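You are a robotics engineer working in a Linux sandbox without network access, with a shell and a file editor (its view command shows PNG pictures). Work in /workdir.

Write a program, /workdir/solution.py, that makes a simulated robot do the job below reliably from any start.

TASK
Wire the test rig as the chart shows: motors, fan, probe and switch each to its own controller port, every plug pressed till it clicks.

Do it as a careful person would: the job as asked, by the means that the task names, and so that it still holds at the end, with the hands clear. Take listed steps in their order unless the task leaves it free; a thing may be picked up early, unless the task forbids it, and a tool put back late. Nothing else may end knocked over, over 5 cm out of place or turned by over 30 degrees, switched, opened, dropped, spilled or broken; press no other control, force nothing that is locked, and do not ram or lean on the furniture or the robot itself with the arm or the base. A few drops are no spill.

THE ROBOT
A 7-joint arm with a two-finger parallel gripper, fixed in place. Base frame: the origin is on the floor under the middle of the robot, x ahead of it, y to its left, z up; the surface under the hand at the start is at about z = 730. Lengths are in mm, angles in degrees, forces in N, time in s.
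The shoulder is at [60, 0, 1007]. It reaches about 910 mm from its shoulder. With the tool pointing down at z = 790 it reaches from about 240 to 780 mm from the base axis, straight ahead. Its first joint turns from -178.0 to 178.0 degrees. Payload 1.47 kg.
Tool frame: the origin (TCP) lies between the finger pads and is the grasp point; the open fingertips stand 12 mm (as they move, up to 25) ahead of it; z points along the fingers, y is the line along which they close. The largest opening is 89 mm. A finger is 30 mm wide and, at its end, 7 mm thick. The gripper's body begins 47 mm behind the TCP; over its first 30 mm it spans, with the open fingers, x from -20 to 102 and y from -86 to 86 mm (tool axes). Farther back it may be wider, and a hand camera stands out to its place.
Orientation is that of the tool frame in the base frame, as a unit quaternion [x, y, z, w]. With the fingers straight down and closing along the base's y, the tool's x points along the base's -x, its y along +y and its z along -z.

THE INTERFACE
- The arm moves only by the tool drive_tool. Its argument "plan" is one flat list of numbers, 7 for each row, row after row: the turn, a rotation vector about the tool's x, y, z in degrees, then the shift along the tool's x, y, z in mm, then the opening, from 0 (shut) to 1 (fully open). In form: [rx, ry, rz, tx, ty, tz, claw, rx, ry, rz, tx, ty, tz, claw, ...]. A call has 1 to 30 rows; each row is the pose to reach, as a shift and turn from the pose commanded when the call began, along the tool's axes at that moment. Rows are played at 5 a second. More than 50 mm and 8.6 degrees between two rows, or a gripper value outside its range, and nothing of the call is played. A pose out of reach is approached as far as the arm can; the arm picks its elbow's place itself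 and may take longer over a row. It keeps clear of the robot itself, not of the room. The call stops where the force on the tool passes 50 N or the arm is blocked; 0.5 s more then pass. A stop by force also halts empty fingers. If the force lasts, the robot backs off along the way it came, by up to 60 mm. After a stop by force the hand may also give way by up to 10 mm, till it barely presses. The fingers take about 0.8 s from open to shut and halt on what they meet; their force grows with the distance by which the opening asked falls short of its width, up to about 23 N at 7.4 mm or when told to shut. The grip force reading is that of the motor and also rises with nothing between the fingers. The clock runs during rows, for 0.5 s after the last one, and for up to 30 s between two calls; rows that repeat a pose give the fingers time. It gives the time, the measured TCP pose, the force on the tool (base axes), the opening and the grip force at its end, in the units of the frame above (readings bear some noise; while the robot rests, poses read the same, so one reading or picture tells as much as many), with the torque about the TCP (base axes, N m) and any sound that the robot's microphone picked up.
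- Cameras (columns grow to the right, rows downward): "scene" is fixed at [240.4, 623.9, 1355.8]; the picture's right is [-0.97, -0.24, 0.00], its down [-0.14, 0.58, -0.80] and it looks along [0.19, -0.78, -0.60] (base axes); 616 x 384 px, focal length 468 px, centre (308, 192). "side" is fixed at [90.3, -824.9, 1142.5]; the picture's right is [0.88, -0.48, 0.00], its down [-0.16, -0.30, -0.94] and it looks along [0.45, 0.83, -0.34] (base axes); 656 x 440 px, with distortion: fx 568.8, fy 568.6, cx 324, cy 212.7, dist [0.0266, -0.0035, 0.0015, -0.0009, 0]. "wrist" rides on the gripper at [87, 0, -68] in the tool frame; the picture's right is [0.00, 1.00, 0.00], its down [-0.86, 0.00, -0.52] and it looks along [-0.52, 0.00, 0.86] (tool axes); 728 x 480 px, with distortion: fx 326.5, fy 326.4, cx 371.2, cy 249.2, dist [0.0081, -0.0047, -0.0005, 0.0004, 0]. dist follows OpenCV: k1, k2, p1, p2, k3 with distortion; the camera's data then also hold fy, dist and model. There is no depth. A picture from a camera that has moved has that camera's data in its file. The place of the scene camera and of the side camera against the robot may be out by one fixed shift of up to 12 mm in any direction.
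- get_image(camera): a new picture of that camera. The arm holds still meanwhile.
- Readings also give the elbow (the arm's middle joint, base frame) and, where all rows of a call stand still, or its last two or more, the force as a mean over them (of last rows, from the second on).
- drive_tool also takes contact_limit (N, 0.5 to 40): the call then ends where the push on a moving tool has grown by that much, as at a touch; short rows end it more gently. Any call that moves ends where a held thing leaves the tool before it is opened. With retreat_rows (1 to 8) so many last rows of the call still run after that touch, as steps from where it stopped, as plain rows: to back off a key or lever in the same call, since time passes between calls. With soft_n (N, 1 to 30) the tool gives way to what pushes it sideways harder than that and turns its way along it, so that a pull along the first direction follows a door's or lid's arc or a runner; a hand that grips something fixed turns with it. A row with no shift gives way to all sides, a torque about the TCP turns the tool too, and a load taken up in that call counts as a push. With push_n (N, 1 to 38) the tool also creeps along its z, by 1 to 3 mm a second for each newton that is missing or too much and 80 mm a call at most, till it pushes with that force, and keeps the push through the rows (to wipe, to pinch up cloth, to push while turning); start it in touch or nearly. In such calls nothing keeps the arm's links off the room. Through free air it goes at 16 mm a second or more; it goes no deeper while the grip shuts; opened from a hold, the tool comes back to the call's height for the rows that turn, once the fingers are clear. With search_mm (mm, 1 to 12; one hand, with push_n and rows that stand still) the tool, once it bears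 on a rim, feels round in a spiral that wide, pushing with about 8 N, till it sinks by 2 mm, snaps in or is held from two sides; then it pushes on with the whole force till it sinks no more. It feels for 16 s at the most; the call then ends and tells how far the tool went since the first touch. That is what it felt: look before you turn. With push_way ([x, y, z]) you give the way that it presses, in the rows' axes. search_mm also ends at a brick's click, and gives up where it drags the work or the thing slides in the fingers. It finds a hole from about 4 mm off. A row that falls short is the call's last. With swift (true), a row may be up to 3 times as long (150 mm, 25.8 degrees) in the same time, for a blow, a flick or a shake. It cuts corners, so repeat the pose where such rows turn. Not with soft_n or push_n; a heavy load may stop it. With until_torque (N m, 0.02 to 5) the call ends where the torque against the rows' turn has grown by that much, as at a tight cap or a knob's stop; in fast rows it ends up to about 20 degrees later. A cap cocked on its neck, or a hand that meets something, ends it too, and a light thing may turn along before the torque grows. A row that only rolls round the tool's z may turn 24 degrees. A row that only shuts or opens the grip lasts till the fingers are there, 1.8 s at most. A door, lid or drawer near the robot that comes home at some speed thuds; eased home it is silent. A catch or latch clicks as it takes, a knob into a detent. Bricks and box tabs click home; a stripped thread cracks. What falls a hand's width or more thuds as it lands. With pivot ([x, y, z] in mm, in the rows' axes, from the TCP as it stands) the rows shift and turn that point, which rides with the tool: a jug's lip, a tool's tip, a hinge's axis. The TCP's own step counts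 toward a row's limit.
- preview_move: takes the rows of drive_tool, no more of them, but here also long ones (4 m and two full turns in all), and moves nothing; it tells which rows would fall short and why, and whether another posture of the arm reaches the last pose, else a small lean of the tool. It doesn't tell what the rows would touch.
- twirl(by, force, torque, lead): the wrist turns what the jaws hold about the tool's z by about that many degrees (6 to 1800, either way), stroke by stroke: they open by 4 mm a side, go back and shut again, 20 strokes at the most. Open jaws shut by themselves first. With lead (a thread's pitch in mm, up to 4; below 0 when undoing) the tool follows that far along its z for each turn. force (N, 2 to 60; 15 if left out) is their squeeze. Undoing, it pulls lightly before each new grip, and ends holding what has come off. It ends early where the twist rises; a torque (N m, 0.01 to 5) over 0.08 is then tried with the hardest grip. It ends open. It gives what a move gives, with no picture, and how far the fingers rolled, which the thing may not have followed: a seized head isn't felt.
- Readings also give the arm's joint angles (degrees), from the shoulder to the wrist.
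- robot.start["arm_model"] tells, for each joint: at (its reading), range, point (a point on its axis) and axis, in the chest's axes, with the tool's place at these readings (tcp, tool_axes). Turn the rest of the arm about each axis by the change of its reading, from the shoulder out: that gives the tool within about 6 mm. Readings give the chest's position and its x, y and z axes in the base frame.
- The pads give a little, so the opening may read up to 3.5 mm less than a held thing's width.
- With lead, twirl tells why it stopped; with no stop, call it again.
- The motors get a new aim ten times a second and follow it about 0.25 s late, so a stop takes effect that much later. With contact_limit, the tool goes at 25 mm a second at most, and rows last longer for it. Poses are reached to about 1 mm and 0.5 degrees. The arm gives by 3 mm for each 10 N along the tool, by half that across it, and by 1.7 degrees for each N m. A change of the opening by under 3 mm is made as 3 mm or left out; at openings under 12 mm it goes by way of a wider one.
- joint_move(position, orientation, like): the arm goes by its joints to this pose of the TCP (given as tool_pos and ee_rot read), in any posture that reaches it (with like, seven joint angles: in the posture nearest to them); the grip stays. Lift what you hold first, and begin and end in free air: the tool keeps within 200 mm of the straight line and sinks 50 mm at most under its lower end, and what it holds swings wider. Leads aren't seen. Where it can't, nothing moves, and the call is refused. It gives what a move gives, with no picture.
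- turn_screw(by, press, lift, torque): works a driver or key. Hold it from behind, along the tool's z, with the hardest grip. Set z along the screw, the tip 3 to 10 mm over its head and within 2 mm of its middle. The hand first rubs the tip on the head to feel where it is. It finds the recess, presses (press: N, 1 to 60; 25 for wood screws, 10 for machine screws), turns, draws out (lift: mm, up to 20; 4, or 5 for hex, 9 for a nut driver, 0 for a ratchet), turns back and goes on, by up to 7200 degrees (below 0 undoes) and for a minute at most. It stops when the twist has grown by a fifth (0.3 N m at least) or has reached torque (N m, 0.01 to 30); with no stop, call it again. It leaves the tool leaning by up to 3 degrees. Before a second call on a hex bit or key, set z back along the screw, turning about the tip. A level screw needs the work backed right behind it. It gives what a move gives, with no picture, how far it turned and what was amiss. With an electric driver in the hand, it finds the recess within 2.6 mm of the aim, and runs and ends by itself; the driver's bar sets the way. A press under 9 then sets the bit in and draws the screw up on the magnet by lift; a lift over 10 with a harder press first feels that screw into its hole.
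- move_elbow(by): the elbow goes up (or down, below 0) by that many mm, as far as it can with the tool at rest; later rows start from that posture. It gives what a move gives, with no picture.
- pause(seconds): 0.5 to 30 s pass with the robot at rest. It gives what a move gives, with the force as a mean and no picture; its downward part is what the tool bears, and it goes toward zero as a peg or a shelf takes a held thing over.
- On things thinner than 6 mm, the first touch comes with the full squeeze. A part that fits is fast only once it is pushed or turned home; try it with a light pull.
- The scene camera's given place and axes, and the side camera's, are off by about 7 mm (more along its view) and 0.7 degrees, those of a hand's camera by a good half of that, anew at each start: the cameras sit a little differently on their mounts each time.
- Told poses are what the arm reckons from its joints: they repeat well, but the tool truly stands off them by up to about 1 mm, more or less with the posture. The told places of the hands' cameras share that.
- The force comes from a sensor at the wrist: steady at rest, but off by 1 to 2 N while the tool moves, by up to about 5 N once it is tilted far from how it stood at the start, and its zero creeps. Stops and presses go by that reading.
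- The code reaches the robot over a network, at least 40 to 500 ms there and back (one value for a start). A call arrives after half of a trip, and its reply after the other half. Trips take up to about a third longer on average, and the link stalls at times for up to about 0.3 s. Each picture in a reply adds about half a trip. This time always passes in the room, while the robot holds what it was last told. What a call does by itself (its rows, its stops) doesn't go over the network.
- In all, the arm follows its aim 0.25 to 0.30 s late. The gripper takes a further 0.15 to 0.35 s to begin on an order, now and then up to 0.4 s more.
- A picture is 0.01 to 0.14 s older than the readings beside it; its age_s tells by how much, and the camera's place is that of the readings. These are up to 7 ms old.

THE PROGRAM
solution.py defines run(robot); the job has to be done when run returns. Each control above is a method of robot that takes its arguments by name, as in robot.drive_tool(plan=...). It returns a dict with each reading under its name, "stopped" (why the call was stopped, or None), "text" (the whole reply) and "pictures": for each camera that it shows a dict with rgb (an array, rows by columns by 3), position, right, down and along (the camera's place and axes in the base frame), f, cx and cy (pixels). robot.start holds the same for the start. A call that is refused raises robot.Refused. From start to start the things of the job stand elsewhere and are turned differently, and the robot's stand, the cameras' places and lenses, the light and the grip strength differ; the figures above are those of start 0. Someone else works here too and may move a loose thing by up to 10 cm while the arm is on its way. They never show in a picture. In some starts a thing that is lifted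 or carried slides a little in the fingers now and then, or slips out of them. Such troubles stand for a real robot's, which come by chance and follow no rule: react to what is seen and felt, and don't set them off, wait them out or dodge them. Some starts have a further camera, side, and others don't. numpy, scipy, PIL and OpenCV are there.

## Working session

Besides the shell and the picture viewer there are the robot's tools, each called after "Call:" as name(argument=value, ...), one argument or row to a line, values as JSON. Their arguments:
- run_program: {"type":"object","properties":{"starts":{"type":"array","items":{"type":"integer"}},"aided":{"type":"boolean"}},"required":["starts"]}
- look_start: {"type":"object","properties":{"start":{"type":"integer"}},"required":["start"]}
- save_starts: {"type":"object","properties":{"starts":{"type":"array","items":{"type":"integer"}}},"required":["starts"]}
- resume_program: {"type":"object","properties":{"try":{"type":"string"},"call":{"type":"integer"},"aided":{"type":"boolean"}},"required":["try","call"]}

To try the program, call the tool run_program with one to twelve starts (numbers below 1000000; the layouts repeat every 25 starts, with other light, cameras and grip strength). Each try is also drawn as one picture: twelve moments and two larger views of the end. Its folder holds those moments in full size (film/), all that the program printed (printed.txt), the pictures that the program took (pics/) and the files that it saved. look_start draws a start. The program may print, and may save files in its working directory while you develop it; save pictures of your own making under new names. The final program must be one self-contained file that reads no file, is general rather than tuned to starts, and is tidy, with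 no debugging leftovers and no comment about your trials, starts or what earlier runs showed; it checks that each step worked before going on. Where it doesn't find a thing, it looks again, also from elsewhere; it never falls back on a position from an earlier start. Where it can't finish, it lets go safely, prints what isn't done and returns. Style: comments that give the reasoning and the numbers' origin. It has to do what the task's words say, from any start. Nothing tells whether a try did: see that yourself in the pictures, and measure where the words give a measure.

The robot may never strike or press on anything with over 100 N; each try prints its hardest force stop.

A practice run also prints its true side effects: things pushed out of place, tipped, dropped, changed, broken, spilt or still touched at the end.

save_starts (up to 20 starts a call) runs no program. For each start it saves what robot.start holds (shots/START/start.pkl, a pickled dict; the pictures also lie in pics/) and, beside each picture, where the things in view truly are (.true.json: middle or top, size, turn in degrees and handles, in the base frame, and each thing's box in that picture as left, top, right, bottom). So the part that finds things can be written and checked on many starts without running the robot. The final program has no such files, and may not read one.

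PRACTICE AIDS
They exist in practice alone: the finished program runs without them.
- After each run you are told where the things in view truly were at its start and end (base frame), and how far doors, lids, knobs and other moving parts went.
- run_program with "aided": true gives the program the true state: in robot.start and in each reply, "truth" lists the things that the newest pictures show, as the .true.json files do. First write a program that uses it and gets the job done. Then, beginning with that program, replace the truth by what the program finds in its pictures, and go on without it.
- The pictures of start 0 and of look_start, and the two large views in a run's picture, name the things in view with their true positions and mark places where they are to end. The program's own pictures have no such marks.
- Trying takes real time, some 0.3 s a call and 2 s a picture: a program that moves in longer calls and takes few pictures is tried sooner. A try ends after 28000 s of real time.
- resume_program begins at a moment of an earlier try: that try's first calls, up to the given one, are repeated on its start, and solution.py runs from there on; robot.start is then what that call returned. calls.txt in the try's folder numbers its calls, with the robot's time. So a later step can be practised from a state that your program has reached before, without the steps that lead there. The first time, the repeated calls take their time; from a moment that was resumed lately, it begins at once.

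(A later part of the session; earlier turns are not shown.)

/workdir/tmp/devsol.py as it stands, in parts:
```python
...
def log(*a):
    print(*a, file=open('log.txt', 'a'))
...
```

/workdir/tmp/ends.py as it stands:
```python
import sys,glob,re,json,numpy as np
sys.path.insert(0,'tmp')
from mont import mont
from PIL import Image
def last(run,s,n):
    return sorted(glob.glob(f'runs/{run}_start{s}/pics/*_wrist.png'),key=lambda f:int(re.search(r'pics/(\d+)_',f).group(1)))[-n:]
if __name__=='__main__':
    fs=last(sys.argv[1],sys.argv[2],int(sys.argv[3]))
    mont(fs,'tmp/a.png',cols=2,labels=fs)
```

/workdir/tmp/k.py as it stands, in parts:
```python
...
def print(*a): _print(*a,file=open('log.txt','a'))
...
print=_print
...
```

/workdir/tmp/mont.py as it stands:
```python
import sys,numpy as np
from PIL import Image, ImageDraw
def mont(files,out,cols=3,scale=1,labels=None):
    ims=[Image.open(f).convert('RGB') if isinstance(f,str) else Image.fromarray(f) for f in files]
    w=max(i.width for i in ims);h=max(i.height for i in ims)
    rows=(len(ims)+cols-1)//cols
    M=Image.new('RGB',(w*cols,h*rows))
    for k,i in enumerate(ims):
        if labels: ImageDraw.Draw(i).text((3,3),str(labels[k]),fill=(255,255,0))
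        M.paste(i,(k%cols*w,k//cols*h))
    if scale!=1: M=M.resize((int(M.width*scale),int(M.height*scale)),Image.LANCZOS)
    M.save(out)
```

Call:
run_program(
  starts=[135,136,137,138,139,140,141,142,143,144,145,146],
)

```text
start 135: the program ran to its end; ended at 1642 s after 988 calls; force stops 0; side effects: none; picture: runs/040_start135/film.png
truly, at the start (base frame, mm): black motor lead middle [644.0, 297.0, 732.0]; motor lead plug middle [545.0, 345.0, 735.0], turned -110.0 degrees; motor lead plug middle [529.0, 304.0, 735.0], turned -110.0 degrees; red fan lead middle [405.0, 17.0, 732.0]; fan lead plug middle [378.0, 227.0, 735.0], turned -169.0 degrees; fan lead plug middle [417.0, -194.0, 735.0], turned 2.0 degrees; black motor lead middle [368.0, 56.0, 732.0]; motor lead plug middle [363.0, 267.0, 735.0], turned -179.0 degrees; motor lead plug middle [372.0, -155.0, 735.0], turned 1.0 degrees; blue probe lead middle [453.0, 31.0, 732.0]; probe lead plug middle [456.0, 242.0, 735.0], turned 179.0 degrees; probe lead plug middle [450.0, -181.0, 735.0], turned -1.0 degrees; black motor lead middle [619.0, -221.0, 732.0]; motor lead plug middle [533.0, -147.0, 735.0], turned -119.0 degrees; motor lead plug middle [512.0, -186.0, 735.0], turned -119.0 degrees; yellow switch lead middle [421.0, 96.0, 732.0]
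truly, at the end (base frame, mm): black motor lead middle [633.0, 111.0, 807.0]; motor lead plug middle [548.0, 165.0, 778.0], turned -90.0 degrees; motor lead plug middle [671.0, 113.0, 800.0], turned 90.0 degrees; red fan lead middle [617.0, 97.0, 792.0]; fan lead plug middle [671.0, 169.0, 772.0], turned -90.0 degrees; fan lead plug middle [548.0, 69.0, 778.0], turned -89.0 degrees; black motor lead middle [668.0, 136.0, 817.0]; motor lead plug middle [671.0, 225.0, 800.0], turned -90.0 degrees; motor lead plug middle [548.0, 101.0, 778.0], turned -90.0 degrees; blue probe lead middle [604.0, 26.0, 773.0]; probe lead plug middle [670.0, 57.0, 772.0], turned -90.0 degrees; probe lead plug middle [548.0, 5.0, 778.0], turned -90.0 degrees; black motor lead middle [642.0, 71.0, 801.0]; motor lead plug middle [548.0, 133.0, 778.0], turned -90.0 degrees; motor lead plug middle [670.0, 1.0, 799.0], turned 91.0 degrees; yellow switch lead middle [580.0, -13.0, 779.0]

start 136: the program ran to its end; ended at 1794 s after 977 calls; force stops 0; side effects: none; picture: runs/040_start136/film.png
truly, at the start (base frame, mm): black motor lead middle [572.0, 252.0, 732.0]; motor lead plug middle [469.0, 300.0, 735.0], turned -103.0 degrees; motor lead plug middle [459.0, 257.0, 735.0], turned -103.0 degrees; red fan lead middle [353.0, -65.0, 732.0]; fan lead plug middle [344.0, 147.0, 735.0], turned -175.0 degrees; fan lead plug middle [356.0, -276.0, 735.0], turned 1.0 degrees; black motor lead middle [304.0, 66.0, 732.0]; motor lead plug middle [287.0, 278.0, 735.0], turned -175.0 degrees; motor lead plug middle [327.0, -145.0, 735.0], turned 8.0 degrees; blue probe lead middle [420.0, 19.0, 732.0]; probe lead plug middle [420.0, 231.0, 735.0], turned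 -180.0 degrees; probe lead plug middle [420.0, -192.0, 735.0], turned 0.0 degrees; black motor lead middle [706.0, -201.0, 732.0]; motor lead plug middle [603.0, -168.0, 735.0], turned -95.0 degrees; motor lead plug middle [599.0, -211.0, 735.0], turned -95.0 degrees; yellow switch lead middle [330.0, -19.0, 735.0]
truly, at the end (base frame, mm): black motor lead middle [594.0, 83.0, 809.0]; motor lead plug middle [498.0, 115.0, 777.0], turned -90.0 degrees; motor lead plug middle [620.0, 63.0, 799.0], turned 90.0 degrees; red fan lead middle [579.0, 118.0, 783.0]; fan lead plug middle [498.0, 19.0, 778.0], turned -90.0 degrees; fan lead plug middle [620.0, 119.0, 772.0], turned -90.0 degrees; black motor lead middle [620.0, 84.0, 822.0]; motor lead plug middle [620.0, 175.0, 800.0], turned -90.0 degrees; motor lead plug middle [498.0, 51.0, 777.0], turned -90.0 degrees; blue probe lead middle [561.0, -19.0, 783.0]; probe lead plug middle [620.0, 7.0, 771.0], turned -90.0 degrees; probe lead plug middle [498.0, -44.0, 778.0], turned -89.0 degrees; black motor lead middle [538.0, -26.0, 808.0]; motor lead plug middle [498.0, 83.0, 778.0], turned -91.0 degrees; motor lead plug middle [620.0, -49.0, 799.0], turned -91.0 degrees; yellow switch lead middle [531.0, -64.0, 775.0]

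start 137: the program ran to its end; ended at 2035 s after 1092 calls; force stops 0; side effects: none; picture: runs/040_start137/film.png
truly, at the start (base frame, mm): black motor lead middle [744.0, 236.0, 732.0]; motor lead plug middle [641.0, 279.0, 735.0], turned -107.0 degrees; motor lead plug middle [629.0, 237.0, 735.0], turned -107.0 degrees; red fan lead middle [367.0, -41.0, 733.0]; fan lead plug middle [416.0, 152.0, 735.0], turned 144.0 degrees; fan lead plug middle [378.0, -248.0, 735.0], turned 2.0 degrees; black motor lead middle [349.0, 84.0, 733.0]; motor lead plug middle [333.0, 294.0, 735.0], turned -174.0 degrees; motor lead plug middle [346.0, -126.0, 735.0], turned -7.0 degrees; blue probe lead middle [468.0, 29.0, 732.0]; probe lead plug middle [478.0, 241.0, 735.0], turned 177.0 degrees; probe lead plug middle [458.0, -182.0, 735.0], turned -3.0 degrees; black motor lead middle [681.0, -227.0, 732.0]; motor lead plug middle [583.0, -170.0, 735.0], turned -109.0 degrees; motor lead plug middle [569.0, -212.0, 735.0], turned -109.0 degrees; yellow switch lead middle [440.0, -24.0, 732.0]
truly, at the end (base frame, mm): black motor lead middle [641.0, 104.0, 812.0]; motor lead plug middle [548.0, 115.0, 777.0], turned -90.0 degrees; motor lead plug middle [670.0, 63.0, 800.0], turned 90.0 degrees; red fan lead middle [629.0, 117.0, 783.0]; fan lead plug middle [548.0, 19.0, 778.0], turned -90.0 degrees; fan lead plug middle [670.0, 119.0, 772.0], turned -90.0 degrees; black motor lead middle [669.0, 82.0, 823.0]; motor lead plug middle [670.0, 175.0, 799.0], turned -90.0 degrees; motor lead plug middle [548.0, 51.0, 777.0], turned -90.0 degrees; blue probe lead middle [609.0, -42.0, 775.0]; probe lead plug middle [670.0, 7.0, 771.0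], turned -90.0 degrees; probe lead plug middle [548.0, -45.0, 778.0], turned -89.0 degrees; black motor lead middle [587.0, -25.0, 817.0]; motor lead plug middle [548.0, 83.0, 778.0], turned -91.0 degrees; motor lead plug middle [670.0, -49.0, 799.0], turned -90.0 degrees; yellow switch lead middle [595.0, -73.0, 787.0]

start 138: the program ran to its end; ended at 1876 s after 1135 calls; force stops 0; side effects: none; picture: runs/040_start138/film.png
truly, at the start (base frame, mm): black motor lead middle [652.0, 240.0, 732.0]; motor lead plug middle [539.0, 249.0, 735.0], turned -83.0 degrees; motor lead plug middle [545.0, 206.0, 735.0], turned -83.0 degrees; red fan lead middle [236.0, -25.0, 732.0]; fan lead plug middle [234.0, 187.0, 735.0], turned -180.0 degrees; fan lead plug middle [237.0, -236.0, 735.0], turned 0.0 degrees; black motor lead middle [284.0, 8.0, 732.0]; motor lead plug middle [292.0, 219.0, 735.0], turned 178.0 degrees; motor lead plug middle [278.0, -203.0, 735.0], turned -2.0 degrees; blue probe lead middle [336.0, -85.0, 733.0]; probe lead plug middle [364.0, 124.0, 735.0], turned 174.0 degrees; probe lead plug middle [316.0, -296.0, 735.0], turned -2.0 degrees; black motor lead middle [559.0, -348.0, 732.0]; motor lead plug middle [482.0, -265.0, 735.0], turned -126.0 degrees; motor lead plug middle [456.0, -301.0, 735.0], turned -126.0 degrees; yellow switch lead middle [332.0, -102.0, 732.0]
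truly, at the end (base frame, mm): black motor lead middle [536.0, 15.0, 796.0]; motor lead plug middle [570.0, 13.0, 799.0], turned -90.0 degrees; motor lead plug middle [448.0, 65.0, 778.0], turned -90.0 degrees; red fan lead middle [528.0, 70.0, 787.0]; fan lead plug middle [448.0, -31.0, 778.0], turned -90.0 degrees; fan lead plug middle [570.0, 69.0, 772.0], turned -90.0 degrees; black motor lead middle [569.0, 33.0, 830.0]; motor lead plug middle [571.0, 125.0, 800.0], turned -90.0 degrees; motor lead plug middle [448.0, 1.0, 778.0], turned -90.0 degrees; blue probe lead middle [511.0, -75.0, 769.0]; probe lead plug middle [570.0, -43.0, 772.0], turned -90.0 degrees; probe lead plug middle [448.0, -95.0, 778.0], turned -89.0 degrees; black motor lead middle [482.0, -74.0, 814.0]; motor lead plug middle [448.0, 33.0, 778.0], turned -91.0 degrees; motor lead plug middle [571.0, -99.0, 800.0], turned -90.0 degrees; yellow switch lead middle [502.0, -124.0, 780.0]
Trouble: no plug could be brought home in the socket at (0, 80, 40).

start 139: the program ran to its end; ended at 1828 s after 1003 calls; force stops 0; side effects: none; picture: runs/040_start139/film.png
truly, at the start (base frame, mm): black motor lead middle [565.0, 190.0, 732.0]; motor lead plug middle [452.0, 194.0, 735.0], turned -81.0 degrees; motor lead plug middle [459.0, 150.0, 735.0], turned -81.0 degrees; red fan lead middle [268.0, -127.0, 732.0]; fan lead plug middle [271.0, 85.0, 735.0], turned 179.0 degrees; fan lead plug middle [265.0, -338.0, 735.0], turned -1.0 degrees; black motor lead middle [289.0, -117.0, 735.0]; motor lead plug middle [375.0, 50.0, 735.0], turned 126.0 degrees; motor lead plug middle [316.0, -316.0, 735.0], turned 24.0 degrees; blue probe lead middle [401.0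, -133.0, 732.0]; probe lead plug middle [415.0, 78.0, 735.0], turned 176.0 degrees; probe lead plug middle [387.0, -344.0, 735.0], turned -4.0 degrees; black motor lead middle [582.0, -348.0, 732.0]; motor lead plug middle [480.0, -297.0, 735.0], turned -105.0 degrees; motor lead plug middle [469.0, -340.0, 735.0], turned -105.0 degrees; yellow switch lead middle [311.0, -70.0, 735.0]
truly, at the end (base frame, mm): black motor lead middle [584.0, -38.0, 807.0]; motor lead plug middle [498.0, 15.0, 778.0], turned -90.0 degrees; motor lead plug middle [620.0, -37.0, 799.0], turned 90.0 degrees; red fan lead middle [600.0, 4.0, 801.0]; fan lead plug middle [498.0, -81.0, 778.0], turned -90.0 degrees; fan lead plug middle [621.0, 19.0, 772.0], turned -90.0 degrees; black motor lead middle [580.0, 62.0, 798.0]; motor lead plug middle [498.0, -49.0, 777.0], turned -90.0 degrees; motor lead plug middle [620.0, 75.0, 799.0], turned -90.0 degrees; blue probe lead middle [558.0, -146.0, 769.0]; probe lead plug middle [620.0, -93.0, 772.0], turned -90.0 degrees; probe lead plug middle [498.0, -145.0, 778.0], turned -89.0 degrees; black motor lead middle [592.0, -75.0, 803.0]; motor lead plug middle [498.0, -17.0, 778.0], turned -90.0 degrees; motor lead plug middle [620.0, -149.0, 799.0], turned 90.0 degrees; yellow switch lead middle [595.0, -203.0, 784.0]

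start 140: the program ran to its end; ended at 1786 s after 961 calls; force stops 0; side effects: none; picture: runs/040_start140/film.png
truly, at the start (base frame, mm): black motor lead middle [681.0, 308.0, 732.0]; motor lead plug middle [589.0, 345.0, 735.0], turned -122.0 degrees; motor lead plug middle [566.0, 307.0, 735.0], turned -122.0 degrees; red fan lead middle [332.0, 136.0, 732.0]; fan lead plug middle [338.0, 346.0, 735.0], turned 180.0 degrees; fan lead plug middle [319.0, -73.0, 735.0], turned -5.0 degrees; black motor lead middle [354.0, 45.0, 733.0]; motor lead plug middle [371.0, 255.0, 735.0], turned 176.0 degrees; motor lead plug middle [333.0, -164.0, 735.0], turned -5.0 degrees; blue probe lead middle [452.0, 11.0, 732.0]; probe lead plug middle [471.0, 221.0, 735.0], turned 176.0 degrees; probe lead plug middle [424.0, -198.0, 735.0], turned -3.0 degrees; black motor lead middle [612.0, -201.0, 732.0]; motor lead plug middle [514.0, -144.0, 735.0], turned -108.0 degrees; motor lead plug middle [500.0, -186.0, 735.0], turned -108.0 degrees; yellow switch lead middle [435.0, -37.0, 733.0]
truly, at the end (base frame, mm): black motor lead middle [618.0, 104.0, 802.0]; motor lead plug middle [548.0, 165.0, 778.0], turned -89.0 degrees; motor lead plug middle [670.0, 113.0, 799.0], turned 90.0 degrees; red fan lead middle [667.0, 85.0, 819.0]; fan lead plug middle [670.0, 169.0, 772.0], turned -90.0 degrees; fan lead plug middle [548.0, 69.0, 778.0], turned -90.0 degrees; black motor lead middle [639.0, 205.0, 791.0]; motor lead plug middle [549.0, 101.0, 778.0], turned -90.0 degrees; motor lead plug middle [670.0, 225.0, 799.0], turned -90.0 degrees; blue probe lead middle [608.0, -1.0, 770.0]; probe lead plug middle [670.0, 57.0, 771.0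], turned -90.0 degrees; probe lead plug middle [548.0, 5.0, 778.0], turned -89.0 degrees; black motor lead middle [637.0, 74.0, 806.0]; motor lead plug middle [548.0, 133.0, 777.0], turned -90.0 degrees; motor lead plug middle [670.0, 1.0, 799.0], turned 90.0 degrees; yellow switch lead middle [659.0, 28.0, 799.0]

start 141: the program ran to its end; ended at 1759 s after 1106 calls; force stops 1, the hardest at 50 N; side effects: none; picture: runs/040_start141/film.png
truly, at the start (base frame, mm): black motor lead middle [627.0, 244.0, 732.0]; motor lead plug middle [530.0, 280.0, 735.0], turned -118.0 degrees; motor lead plug middle [510.0, 241.0, 735.0], turned -118.0 degrees; red fan lead middle [241.0, -39.0, 732.0]; fan lead plug middle [221.0, 171.0, 735.0], turned -175.0 degrees; fan lead plug middle [261.0, -250.0, 735.0], turned 5.0 degrees; black motor lead middle [304.0, 92.0, 733.0]; motor lead plug middle [249.0, 295.0, 735.0], turned -167.0 degrees; motor lead plug middle [374.0, -107.0, 735.0], turned 22.0 degrees; blue probe lead middle [335.0, -21.0, 733.0]; probe lead plug middle [363.0, 188.0, 735.0], turned 172.0 degrees; probe lead plug middle [301.0, -229.0, 735.0], turned -9.0 degrees; black motor lead middle [596.0, -194.0, 738.0]; motor lead plug middle [497.0, -177.0, 735.0], turned -58.0 degrees; motor lead plug middle [520.0, -215.0, 735.0], turned -58.0 degrees; yellow switch lead middle [316.0, -39.0, 733.0]
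truly, at the end (base frame, mm): black motor lead middle [497.0, 102.0, 818.0]; motor lead plug middle [448.0, 116.0, 778.0], turned -90.0 degrees; motor lead plug middle [570.0, 63.0, 800.0], turned 90.0 degrees; red fan lead middle [560.0, 56.0, 782.0]; fan lead plug middle [449.0, 19.0, 779.0], turned -90.0 degrees; fan lead plug middle [571.0, 119.0, 772.0], turned -90.0 degrees; black motor lead middle [571.0, 89.0, 819.0]; motor lead plug middle [570.0, 175.0, 800.0], turned -90.0 degrees; motor lead plug middle [448.0, 51.0, 778.0], turned -91.0 degrees; blue probe lead middle [501.0, -29.0, 774.0]; probe lead plug middle [570.0, 7.0, 772.0], turned -90.0 degrees; probe lead plug middle [448.0, -45.0, 778.0], turned -89.0 degrees; black motor lead middle [563.0, 31.0, 811.0]; motor lead plug middle [449.0, 83.0, 778.0], turned -90.0 degrees; motor lead plug middle [571.0, -49.0, 800.0], turned 90.0 degrees; yellow switch lead middle [574.0, -31.0, 797.0]

start 142: the program ran to its end; ended at 1842 s after 1055 calls; force stops 1, the hardest at 50 N; side effects: none; picture: runs/040_start142/film.png
truly, at the start (base frame, mm): black motor lead middle [553.0, 275.0, 732.0]; motor lead plug middle [445.0, 309.0, 735.0], turned -96.0 degrees; motor lead plug middle [440.0, 265.0, 735.0], turned -96.0 degrees; red fan lead middle [250.0, -58.0, 732.0]; fan lead plug middle [189.0, 145.0, 735.0], turned -158.0 degrees; fan lead plug middle [288.0, -266.0, 735.0], turned 10.0 degrees; black motor lead middle [259.0, 61.0, 732.0]; motor lead plug middle [228.0, 271.0, 735.0], turned -171.0 degrees; motor lead plug middle [293.0, -147.0, 735.0], turned 10.0 degrees; blue probe lead middle [358.0, 11.0, 733.0]; probe lead plug middle [349.0,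 222.0, 735.0], turned -170.0 degrees; probe lead plug middle [358.0, -201.0, 735.0], turned 0.0 degrees; black motor lead middle [632.0, -222.0, 732.0]; motor lead plug middle [526.0, -184.0, 735.0], turned -99.0 degrees; motor lead plug middle [519.0, -227.0, 735.0], turned -99.0 degrees; yellow switch lead middle [345.0, 59.0, 732.0]
truly, at the end (base frame, mm): black motor lead middle [530.0, 78.0, 792.0]; motor lead plug middle [448.0, 114.0, 779.0], turned -90.0 degrees; motor lead plug middle [571.0, 63.0, 800.0], turned 90.0 degrees; red fan lead middle [530.0, 118.0, 784.0]; fan lead plug middle [448.0, 19.0, 778.0], turned -90.0 degrees; fan lead plug middle [570.0, 119.0, 772.0], turned -90.0 degrees; black motor lead middle [565.0, 114.0, 803.0]; motor lead plug middle [448.0, 52.0, 778.0], turned -90.0 degrees; motor lead plug middle [570.0, 175.0, 799.0], turned -89.0 degrees; blue probe lead middle [506.0, -48.0, 773.0]; probe lead plug middle [570.0, 7.0, 771.0], turned -89.0 degrees; probe lead plug middle [448.0, -46.0, 779.0], turned -88.0 degrees; black motor lead middle [533.0, 11.0, 796.0]; motor lead plug middle [448.0, 83.0, 778.0], turned -90.0 degrees; motor lead plug middle [571.0, -49.0, 800.0], turned 90.0 degrees; yellow switch lead middle [564.0, -84.0, 789.0]

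start 143: the program ran to its end; ended at 1748 s after 1094 calls; force stops 0; side effects: none; picture: runs/040_start143/film.png
truly, at the start (base frame, mm): black motor lead middle [736.0, 265.0, 732.0]; motor lead plug middle [626.0, 295.0, 735.0], turned -94.0 degrees; motor lead plug middle [623.0, 251.0, 735.0], turned -94.0 degrees; red fan lead middle [393.0, 6.0, 732.0]; fan lead plug middle [388.0, 218.0, 735.0], turned -179.0 degrees; fan lead plug middle [398.0, -205.0, 735.0], turned 1.0 degrees; black motor lead middle [437.0, -37.0, 732.0]; motor lead plug middle [410.0, 172.0, 735.0], turned -173.0 degrees; motor lead plug middle [464.0, -247.0, 735.0], turned 7.0 degrees; blue probe lead middle [507.0, -43.0, 732.0]; probe lead plug middle [505.0, 169.0, 735.0], turned -179.0 degrees; probe lead plug middle [510.0, -254.0, 735.0], turned 1.0 degrees; black motor lead middle [760.0, -261.0, 732.0]; motor lead plug middle [654.0, -220.0, 735.0], turned -100.0 degrees; motor lead plug middle [647.0, -263.0, 735.0], turned -100.0 degrees; yellow switch lead middle [450.0, 66.0, 732.0]
truly, at the end (base frame, mm): black motor lead middle [695.0, 82.0, 802.0]; motor lead plug middle [599.0, 115.0, 778.0], turned -90.0 degrees; motor lead plug middle [720.0, 63.0, 799.0], turned 90.0 degrees; red fan lead middle [681.0, 120.0, 788.0]; fan lead plug middle [598.0, 19.0, 778.0], turned -90.0 degrees; fan lead plug middle [720.0, 119.0, 772.0], turned -90.0 degrees; black motor lead middle [647.0, 77.0, 819.0]; motor lead plug middle [598.0, 51.0, 777.0], turned -90.0 degrees; motor lead plug middle [720.0, 175.0, 799.0], turned -90.0 degrees; blue probe lead middle [646.0, -26.0, 783.0]; probe lead plug middle [720.0, 7.0, 772.0], turned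 -89.0 degrees; probe lead plug middle [598.0, -44.0, 778.0], turned -89.0 degrees; black motor lead middle [618.0, -20.0, 803.0]; motor lead plug middle [598.0, 83.0, 778.0], turned -91.0 degrees; motor lead plug middle [720.0, -48.0, 799.0], turned 90.0 degrees; yellow switch lead middle [641.0, -65.0, 776.0]

start 144: the program ran to its end; ended at 1702 s after 977 calls; force stops 0; side effects: none; picture: runs/040_start144/film.png
truly, at the start (base frame, mm): black motor lead middle [607.0, 162.0, 732.0]; motor lead plug middle [496.0, 187.0, 735.0], turned -91.0 degrees; motor lead plug middle [495.0, 143.0, 735.0], turned -91.0 degrees; red fan lead middle [274.0, -66.0, 732.0]; fan lead plug middle [267.0, 146.0, 735.0], turned -178.0 degrees; fan lead plug middle [281.0, -277.0, 735.0], turned 2.0 degrees; black motor lead middle [299.0, -123.0, 732.0]; motor lead plug middle [300.0, 88.0, 735.0], turned 180.0 degrees; motor lead plug middle [298.0, -335.0, 735.0], turned 0.0 degrees; blue probe lead middle [403.0, -109.0, 735.0]; probe lead plug middle [478.0, 82.0, 747.0], turned 147.0 degrees; probe lead plug middle [389.0, -317.0, 735.0], turned 6.0 degrees; black motor lead middle [590.0, -341.0, 732.0]; motor lead plug middle [483.0, -305.0, 735.0], turned -97.0 degrees; motor lead plug middle [478.0, -349.0, 735.0], turned -97.0 degrees; yellow switch lead middle [397.0, 8.0, 733.0]
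truly, at the end (base frame, mm): black motor lead middle [583.0, -24.0, 791.0]; motor lead plug middle [498.0, 15.0, 778.0], turned -90.0 degrees; motor lead plug middle [620.0, -37.0, 799.0], turned 90.0 degrees; red fan lead middle [579.0, 19.0, 784.0]; fan lead plug middle [498.0, -81.0, 778.0], turned -90.0 degrees; fan lead plug middle [620.0, 19.0, 772.0], turned -90.0 degrees; black motor lead middle [579.0, 58.0, 794.0]; motor lead plug middle [498.0, -49.0, 778.0], turned -90.0 degrees; motor lead plug middle [620.0, 75.0, 800.0], turned -90.0 degrees; blue probe lead middle [563.0, -140.0, 781.0]; probe lead plug middle [620.0, -93.0, 771.0], turned -90.0 degrees; probe lead plug middle [498.0, -145.0, 778.0], turned -89.0 degrees; black motor lead middle [580.0, -88.0, 795.0]; motor lead plug middle [498.0, -17.0, 778.0], turned -90.0 degrees; motor lead plug middle [620.0, -149.0, 799.0], turned 90.0 degrees; yellow switch lead middle [571.0, -212.0, 783.0]

start 145: the program ran to its end; ended at 1726 s after 1041 calls; force stops 1, the hardest at 50 N; side effects: none; picture: runs/040_start145/film.png
truly, at the start (base frame, mm): black motor lead middle [597.0, 275.0, 732.0]; motor lead plug middle [485.0, 290.0, 735.0], turned -86.0 degrees; motor lead plug middle [487.0, 246.0, 735.0], turned -86.0 degrees; red fan lead middle [237.0, 43.0, 732.0]; fan lead plug middle [226.0, 255.0, 735.0], turned -177.0 degrees; fan lead plug middle [248.0, -168.0, 735.0], turned 3.0 degrees; black motor lead middle [289.0, -3.0, 732.0]; motor lead plug middle [285.0, 208.0, 735.0], turned -179.0 degrees; motor lead plug middle [293.0, -215.0, 735.0], turned 1.0 degrees; blue probe lead middle [372.0, 7.0, 732.0]; probe lead plug middle [356.0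, 217.0, 735.0], turned -176.0 degrees; probe lead plug middle [388.0, -204.0, 735.0], turned 4.0 degrees; black motor lead middle [580.0, -230.0, 732.0]; motor lead plug middle [470.0, -205.0, 735.0], turned -92.0 degrees; motor lead plug middle [469.0, -249.0, 735.0], turned -92.0 degrees; yellow switch lead middle [311.0, 53.0, 732.0]
truly, at the end (base frame, mm): black motor lead middle [523.0, 55.0, 804.0]; motor lead plug middle [448.0, 114.0, 778.0], turned -90.0 degrees; motor lead plug middle [571.0, 64.0, 800.0], turned 90.0 degrees; red fan lead middle [529.0, 123.0, 786.0]; fan lead plug middle [448.0, 19.0, 778.0], turned -90.0 degrees; fan lead plug middle [570.0, 119.0, 772.0], turned -90.0 degrees; black motor lead middle [530.0, 158.0, 793.0]; motor lead plug middle [448.0, 51.0, 778.0], turned -90.0 degrees; motor lead plug middle [570.0, 175.0, 800.0], turned -90.0 degrees; blue probe lead middle [504.0, -25.0, 774.0]; probe lead plug middle [571.0, 8.0, 772.0], turned -90.0 degrees; probe lead plug middle [448.0, -46.0, 779.0], turned -88.0 degrees; black motor lead middle [530.0, 8.0, 809.0]; motor lead plug middle [448.0, 83.0, 778.0], turned -91.0 degrees; motor lead plug middle [570.0, -49.0, 799.0], turned 90.0 degrees; yellow switch lead middle [495.0, -64.0, 776.0]

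start 146: the program ran to its end; ended at 2717 s after 1506 calls; force stops 0; side effects: none; picture: runs/040_start146/film.png
truly, at the start (base frame, mm): black motor lead middle [726.0, 327.0, 732.0]; motor lead plug middle [615.0, 348.0, 735.0], turned -90.0 degrees; motor lead plug middle [615.0, 304.0, 735.0], turned -90.0 degrees; red fan lead middle [276.0, 68.0, 732.0]; fan lead plug middle [282.0, 279.0, 735.0], turned 178.0 degrees; fan lead plug middle [270.0, -144.0, 735.0], turned -2.0 degrees; black motor lead middle [335.0, 44.0, 732.0]; motor lead plug middle [319.0, 255.0, 735.0], turned -174.0 degrees; motor lead plug middle [339.0, -167.0, 735.0], turned 0.0 degrees; blue probe lead middle [417.0, 40.0, 732.0]; probe lead plug middle [398.0, 251.0, 735.0], turned -175.0 degrees; probe lead plug middle [436.0, -170.0, 735.0], turned 5.0 degrees; black motor lead middle [723.0, -126.0, 732.0]; motor lead plug middle [611.0, -111.0, 735.0], turned -86.0 degrees; motor lead plug middle [614.0, -155.0, 735.0], turned -86.0 degrees; yellow switch lead middle [370.0, 144.0, 732.0]
truly, at the end (base frame, mm): black motor lead middle [545.0, 89.0, 799.0]; motor lead plug middle [620.0, 113.0, 799.0], turned -90.0 degrees; motor lead plug middle [499.0, 164.0, 779.0], turned -91.0 degrees; red fan lead middle [550.0, 110.0, 802.0]; fan lead plug middle [620.0, 169.0, 772.0], turned -90.0 degrees; fan lead plug middle [498.0, 69.0, 778.0], turned -89.0 degrees; black motor lead middle [579.0, 207.0, 791.0]; motor lead plug middle [498.0, 102.0, 778.0], turned -90.0 degrees; motor lead plug middle [620.0, 225.0, 800.0], turned -90.0 degrees; blue probe lead middle [552.0, 26.0, 773.0]; probe lead plug middle [621.0, 57.0, 772.0],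 turned -90.0 degrees; probe lead plug middle [498.0, 5.0, 778.0], turned -90.0 degrees; black motor lead middle [521.0, 28.0, 818.0]; motor lead plug middle [620.0, 1.0, 799.0], turned 90.0 degrees; motor lead plug middle [498.0, 134.0, 778.0], turned -91.0 degrees; yellow switch lead middle [614.0, 1.0, 817.0]
```

```bash
cd /workdir; cmp solution.py final_v10.py && echo same; for s in 135 136 137 138 139 140 141 142 143 144 145 146; do echo "== $s: $(cat runs/040_start$s/printed.txt)"; done; cat tmp/finals.py; for s in 141 142 145; do grep -n -i "50 N\|force" runs/040_start$s/calls.txt | head -3; done; head -5 runs/040_start141/calls.txt
```

```text
same
== 135: 
== 136: 
== 137: 
== 138: Trouble: no plug could be brought home in the socket at (0, 80, 40).
== 139: 
== 140: 
== 141: 
== 142: 
== 143: 
== 144: 
== 145: 
== 146: 
import sys,json,numpy as np
sys.path.insert(0,'tmp')
from mont import mont
from ends import last
from PIL import Image
run=sys.argv[1]; out=[];lab=[]
for s in sys.argv[2:]:
    f=last(run,s,5)[1]
    im=Image.open(f).convert('RGB').crop((0,70,370,330)).resize((518,364),Image.LANCZOS)
    out.append(np.array(im));lab.append(s)
mont(out,'tmp/a.png',cols=3,labels=lab)
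1 2.4 s drive_tool
2 5.9 s joint_move
3 6.0 s get_image
4 8.6 s joint_move
5 8.6 s get_image
```

```bash
cd /workdir; python tmp/finals.py 040 135 136 137 138 139 140; cp tmp/a.png tmp/fin_a.png; python tmp/finals.py 040 141 142 143 144 145 146; cp tmp/a.png tmp/fin_b.png; cat tmp/ends.py; cat tmp/zoomsock.py; ls runs/040_start141
```

```text
import sys,glob,re,json,numpy as np
sys.path.insert(0,'tmp')
from mont import mont
from PIL import Image
def last(run,s,n):
    return sorted(glob.glob(f'runs/{run}_start{s}/pics/*_wrist.png'),key=lambda f:int(re.search(r'pics/(\d+)_',f).group(1)))[-n:]
if __name__=='__main__':
    fs=last(sys.argv[1],sys.argv[2],int(sys.argv[3]))
    mont(fs,'tmp/a.png',cols=2,labels=fs)
import sys,glob,re,json,numpy as np
sys.path.insert(0,'tmp')
from mont import mont
from PIL import Image
def zoom(run,s,P,lo=0,hi=99999,half=30,maxn=40,near=0):
    fs=sorted(glob.glob(f'runs/{run}_start{s}/pics/*_wrist.png'),key=lambda f:int(re.search(r'pics/(\d+)_',f).group(1)))
    out=[];lab=[]
    for f in fs:
        n=int(re.search(r'pics/(\d+)_',f).group(1))
        if not lo<=n<=hi: continue
        c=json.load(open(f[:-4]+'.json'))
        c=c.get('camera',c)
        R=np.c_[c['right'],c['down'],c['along']]
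        q=(np.array(P)-c['position'])@R
        if q[2]<30 or (near and q[2]>near): continue
        u,v=q[0]/q[2]*c['f']+c['cx'],q[1]/q[2]*c['f']+c['cy']
        if not(20<u<708 and 20<v<460): continue
        r=half*c['f']/q[2]
        im=Image.open(f).convert('RGB').crop((int(u-r),int(v-r),int(u+r),int(v+r))).resize((200,200),Image.LANCZOS)
        out.append(np.array(im));lab.append(f'{n} {q[2]:.0f}')
    return out,lab
if __name__=='__main__':
    a=sys.argv
    out,lab=zoom(a[1],a[2],[float(x) for x in a[3:6]],int(a[6]),int(a[7]),near=float(a[8]) if len(a)>8 else 0)
    print(len(out))
    k=np.unique(np.linspace(0,len(out)-1,35).astype(int))
    mont([out[i] for i in k],'tmp/a.png',cols=7,labels=[lab[i] for i in k])
calls.txt
film
film.png
pics
printed.txt
solution.py
```

View /workdir/tmp/fin_a.png

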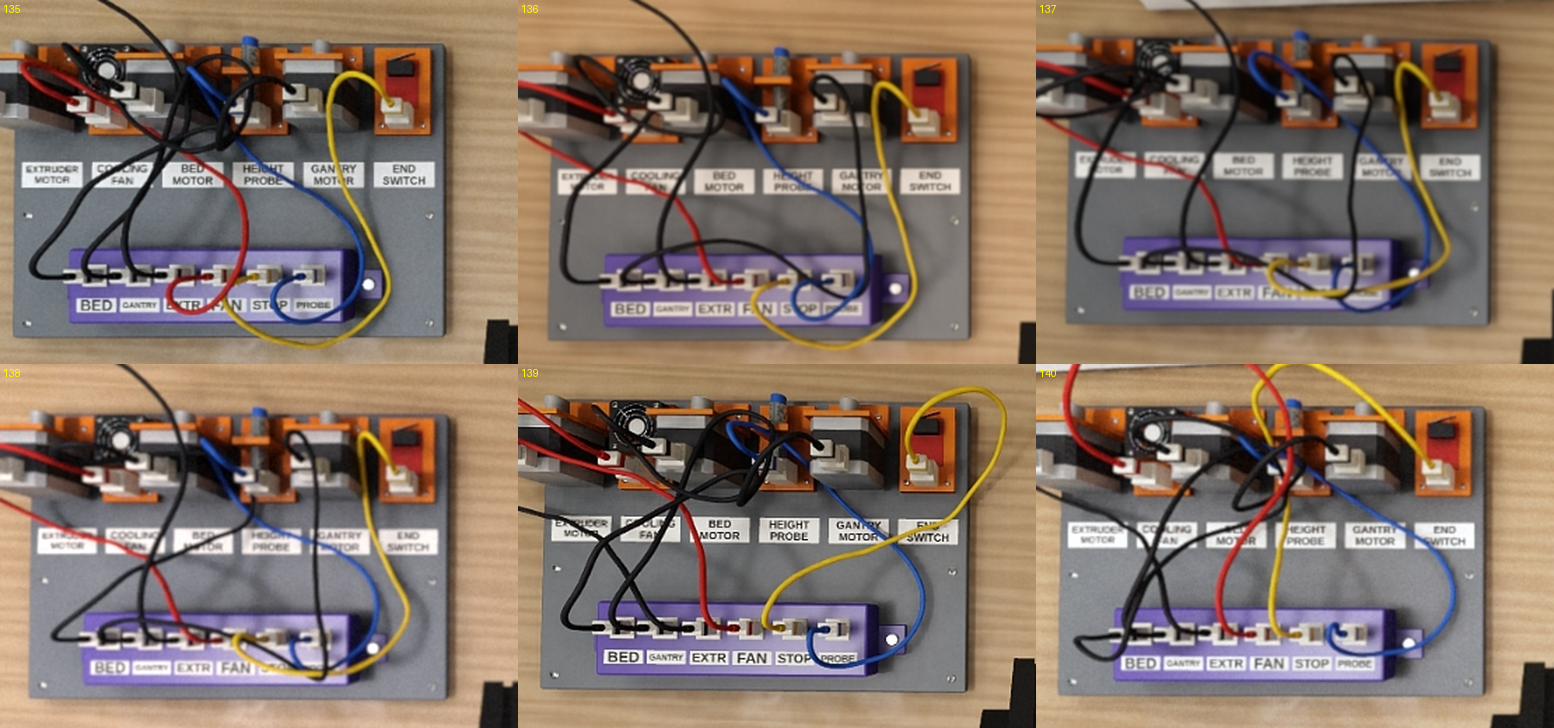

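View /workdir/tmp/fin_b.png

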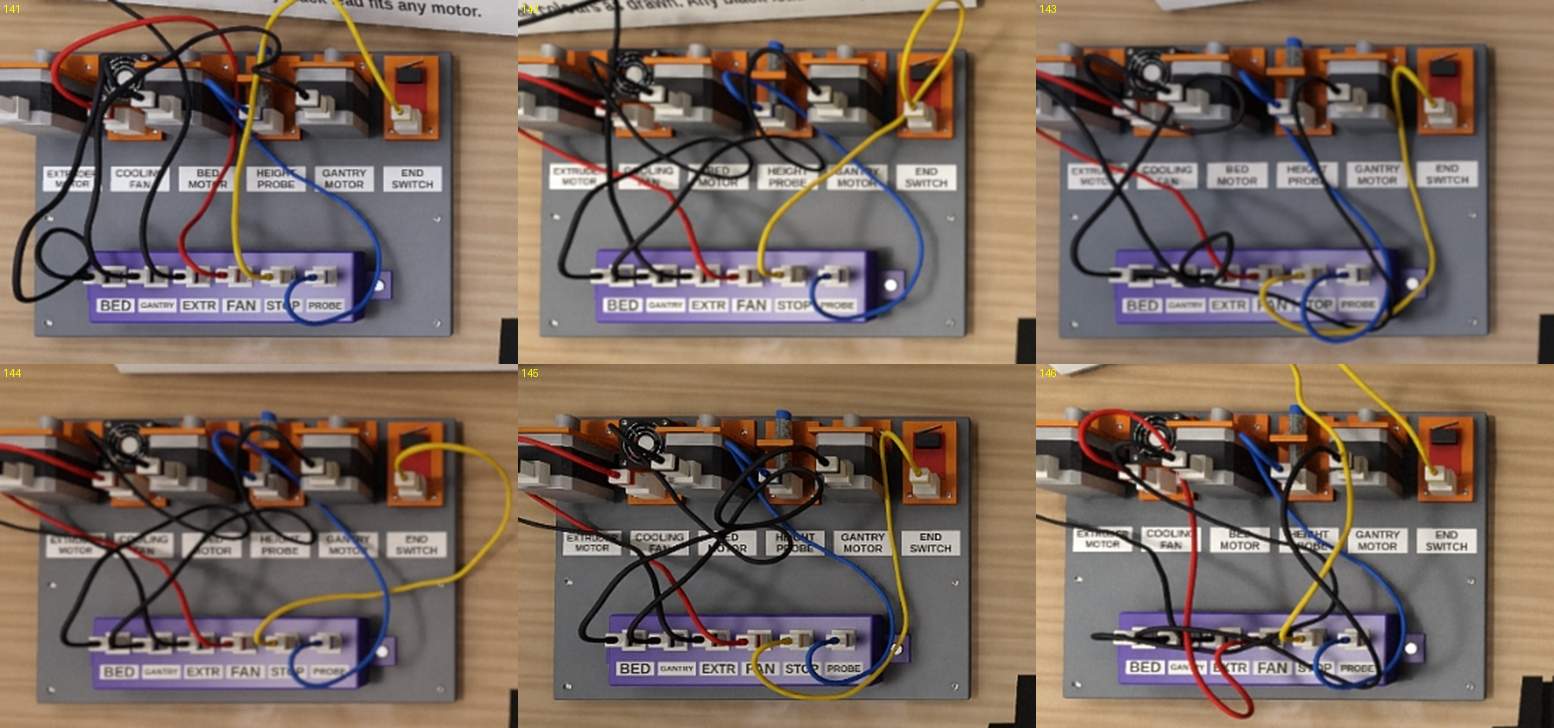

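```bash
cd /workdir; grep -h -o "stopped in row [0-9]*: .*\|  the .*" runs/02[1-9]*/log.txt runs/03*/log.txt | sed 's/row [0-9]*/row N/' | sort | uniq -c | sort -rn | head; grep -n "passed\|blocked" runs/02[7-9]*/log.txt runs/03*/log.txt | head -20; cat src/p6_insert.py; cat tmp/insp.py
```

```text
   1483 stopped in row N: the force on the tool changed by
    166 stopped in row N: the force on the tool changed b
      7 stopped in row N: the force on the tool passed its
      5 stopped in row N: the held thing left the tool; th
      5   the held thing left the tool; the commanded pose i
      1 stopped in row N: the held thing left the tool; t
      1   the force on the tool passed its limit at 50 N (th
runs/027_start91/log.txt:1894:   t2266 [429.2 115.2 797.2] F [1.6 0.2 0.4] op 14.0 q [ -80   46   91  156 -105   46  -87] snap stopped in row 2: the force on the tool passed its
runs/031_start104/log.txt:416:   t491 [528.8 -12.9 797.3] F [ 1.6 -0.3  1. ] op 13.9 q [-108  -31  114  140   98   20  104] snap stopped in row 2: the force on the tool passed its
runs/035_start0/log.txt:268:   t323 [477.8 -82.8 802.8] F [-1.8 -0.3  3.4] op 0.0 q [ 30  12 -40 135  12  38  71] pop stopped in row 2: the force on the tool passed its
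runs/037_start116/log.txt:272:   t1591 [333.9 270.9 810.6] F [ 0.8 -1.4  1.7] op 14.0 q [ 56  40  20 112 -55 102 -16]  the force on the tool passed its limit at 50 N (th


# ---------------------------------------------------------------- into a socket

# Tries at a socket, in mm toward the camera and across. The mouth takes an error of
# 1 mm; along the camera's line of sight the plug's place is the less certain.
PECKS = [(-0.3, 0), (-1.8, 0), (1.2, 0), (-3.3, 0), (-0.3, 1.3), (-0.3, -1.3), (2.7, 0), (-4.8, 0),
         (-1.8, 1.3), (-1.8, -1.3), (1.2, 1.3), (1.2, -1.3), (4.2, 0), (-6.3, 0)]
ON_RIM = (0, 3.2)
TOUCH, PUSH = 5.0, 19.0     # N; a plug clicks at about 14 and slides in the fingers at about 22


class Insertion:
    """Feeling a held plug into its socket. A hard push on the rim would turn it in the
    fingers, so it first touches lightly: the mouth lets it 1.2 mm deeper than the rim."""

    def __init__(self, arm, seat, R):
        self.arm, self.seat, self.R = arm, seat, R
        self.heard = len(arm.sounds)
        self.line, self.rest = seat, arm.force[2]

    def clicked(self):
        return self.arm.sounds[self.heard:][-1:] == ["snap"]

    def depth(self):
        """Of the nose under the rim."""
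        return NOSE_LENGTH - (self.arm.p[2] - self.seat[2])

    def beside(self, toward, across):
        _, side, top = (self.R @ GRIP_AXES).T
        return self.seat + toward * top + across * side

    def back_off(self, depth):
        for _ in range(4):
            if self.depth() > depth + 0.8 and not self.clicked():
                self.arm.move(vec(*self.line[:2], self.arm.p[2] + self.depth() - depth), self.R, step=3)

    def sink(self, force, step):
        """Down till the push is that hard. The tool is steered back onto the line at
        every step, because the arm drifts sideways under load."""
        arm = self.arm
        for _ in range(14):
            if self.clicked() or arm.force[2] - self.rest > force or self.depth() > NOSE_LENGTH + 3:
                break
            arm.move(vec(*(self.line + 0.3 * (arm.p - self.line))[:2], arm.p[2] - step), self.R, hold=1)
            log("   press", (arm.p - self.line)[:2], "depth %.1f push %.1f" % (self.depth(), arm.force[2] - self.rest), arm.sounds[self.heard:])  #dev
        return self.depth()

    def touch(self, offset, start):
        """The depth at which the nose bears on something, so far beside the seat."""
        self.back_off(start)
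        self.line = self.beside(*offset)
        for _ in range(3):
            if not self.clicked():
                self.arm.move(self.line + (NOSE_LENGTH - start) * UP, self.R, hold=1)
            if np.linalg.norm((self.arm.p - self.line)[:2]) < 0.5:
                break
        depth = self.sink(TOUCH, 1.5)
        log("  touch", offset, "depth %.1f push %.1f" % (depth, self.arm.force[2] - self.rest))  #dev
        return depth

    def wipe(self, way):
        """A cable lies on the mouth: the nose pushes it off, just over the rim."""
        log("  WIPE", way)  #dev
        self.back_off(-8)
        for offset, height, step in ((way, 8, 5), (way, 1, 2), (-way, 1, 3), (-way, 8, 5)):
            self.line = self.beside(*offset)
            self.arm.move(self.line + (NOSE_LENGTH + height) * UP, self.R, step=step, contact_limit=3)

    def push(self, rim):
        """The nose has found the mouth. Once it is in, the socket keeps it straight."""
        if self.sink(PUSH, 2) > rim + 2:
            self.sink(PUSH + 7, 2)

    def run(self):
        """True if the plug clicked."""
        wipes, rim, pushes = [vec(-11, 0), vec(0, 9)], None, 0
        for offset in PECKS:
            while rim is None:
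                rim = self.touch(ON_RIM, -2.5)
                if rim < -1.5 and wipes:
                    self.wipe(wipes.pop(0))
                    rim = None
            if not -2 < rim < 3.5 or self.arm.opening < 8 or self.clicked():
                break       # the plug does not sit in the fingers as it did
            if self.touch(offset, rim - 2) > rim + 0.6:
                self.push(rim)
                rim, pushes = None, pushes + 1
            if self.clicked() or pushes == 3:
                break
        self.back_off(-3)
        log("  insertion", self.clicked(), offset, pushes)  #dev
        return self.clicked()
from off import *
S.VERB=False
run,s,lo,hi=sys.argv[1],sys.argv[2],int(sys.argv[3]),int(sys.argv[4])
j=J(run,s)
fs=[f for f in j.fs if lo<num(f)<hi]
P=[load(f) for f in fs]
k=0
while k<len(fs)-2:
    z=[p['position'][2] for p in P[k:k+3]]
    if all(970<a<992 for a in z) and num(fs[k+2])-num(fs[k])<8:
        views=[S.View(p,j.mount,j.gain) for p in P[k:k+3]]
        p=P[k+2]; d=p['tool']@S.vec(-np.sin(np.radians(19)),0,np.cos(np.radians(19)))
        c=p['position']+250*d
        xs,ys=(a+np.arange(-130,130.0) for a in c[:2])
        near=S.find_plugs(views,j.rig,[x for w in S.WIRING.values() for x in w[1:]],xs,ys,740)
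        near.sort(key=lambda q:np.linalg.norm(q.middle-c))
        print(num(fs[k]),near[:1], near and j.rig.local(near[0].middle))
        k+=3
    else:
        print('   ',num(fs[k]),int(P[k]['position'][2]),end=''); k+=1
```

```bash
cd /workdir; python - <<'E'
import re,glob,json,numpy as np
# largest forces logged in dev runs, with context
for d in sorted(glob.glob('runs/0[23]*_start*')):
    if d[5:8]<'027': continue
    try: L=open(d+'/log.txt').read().split('\n')
    except: continue
    for i,l in enumerate(L):
        m=re.match(r'\s+t(\d+) \[([^\]]*)\] F \[([^\]]*)\]',l)
        if m:
            F=np.array(m.group(3).split(),float)
            if np.linalg.norm(F)>40: print(d,i,l[:150])
E
tail -3 runs/040_start141/calls.txt; awk '{print $4}' runs/040_start141/calls.txt | sort | uniq -c
```

```text
1097 1751.5 s joint_move
1098 1751.6 s get_image
1099 1759.0 s joint_move
    622 drive_tool
    220 get_image
    257 joint_move
```

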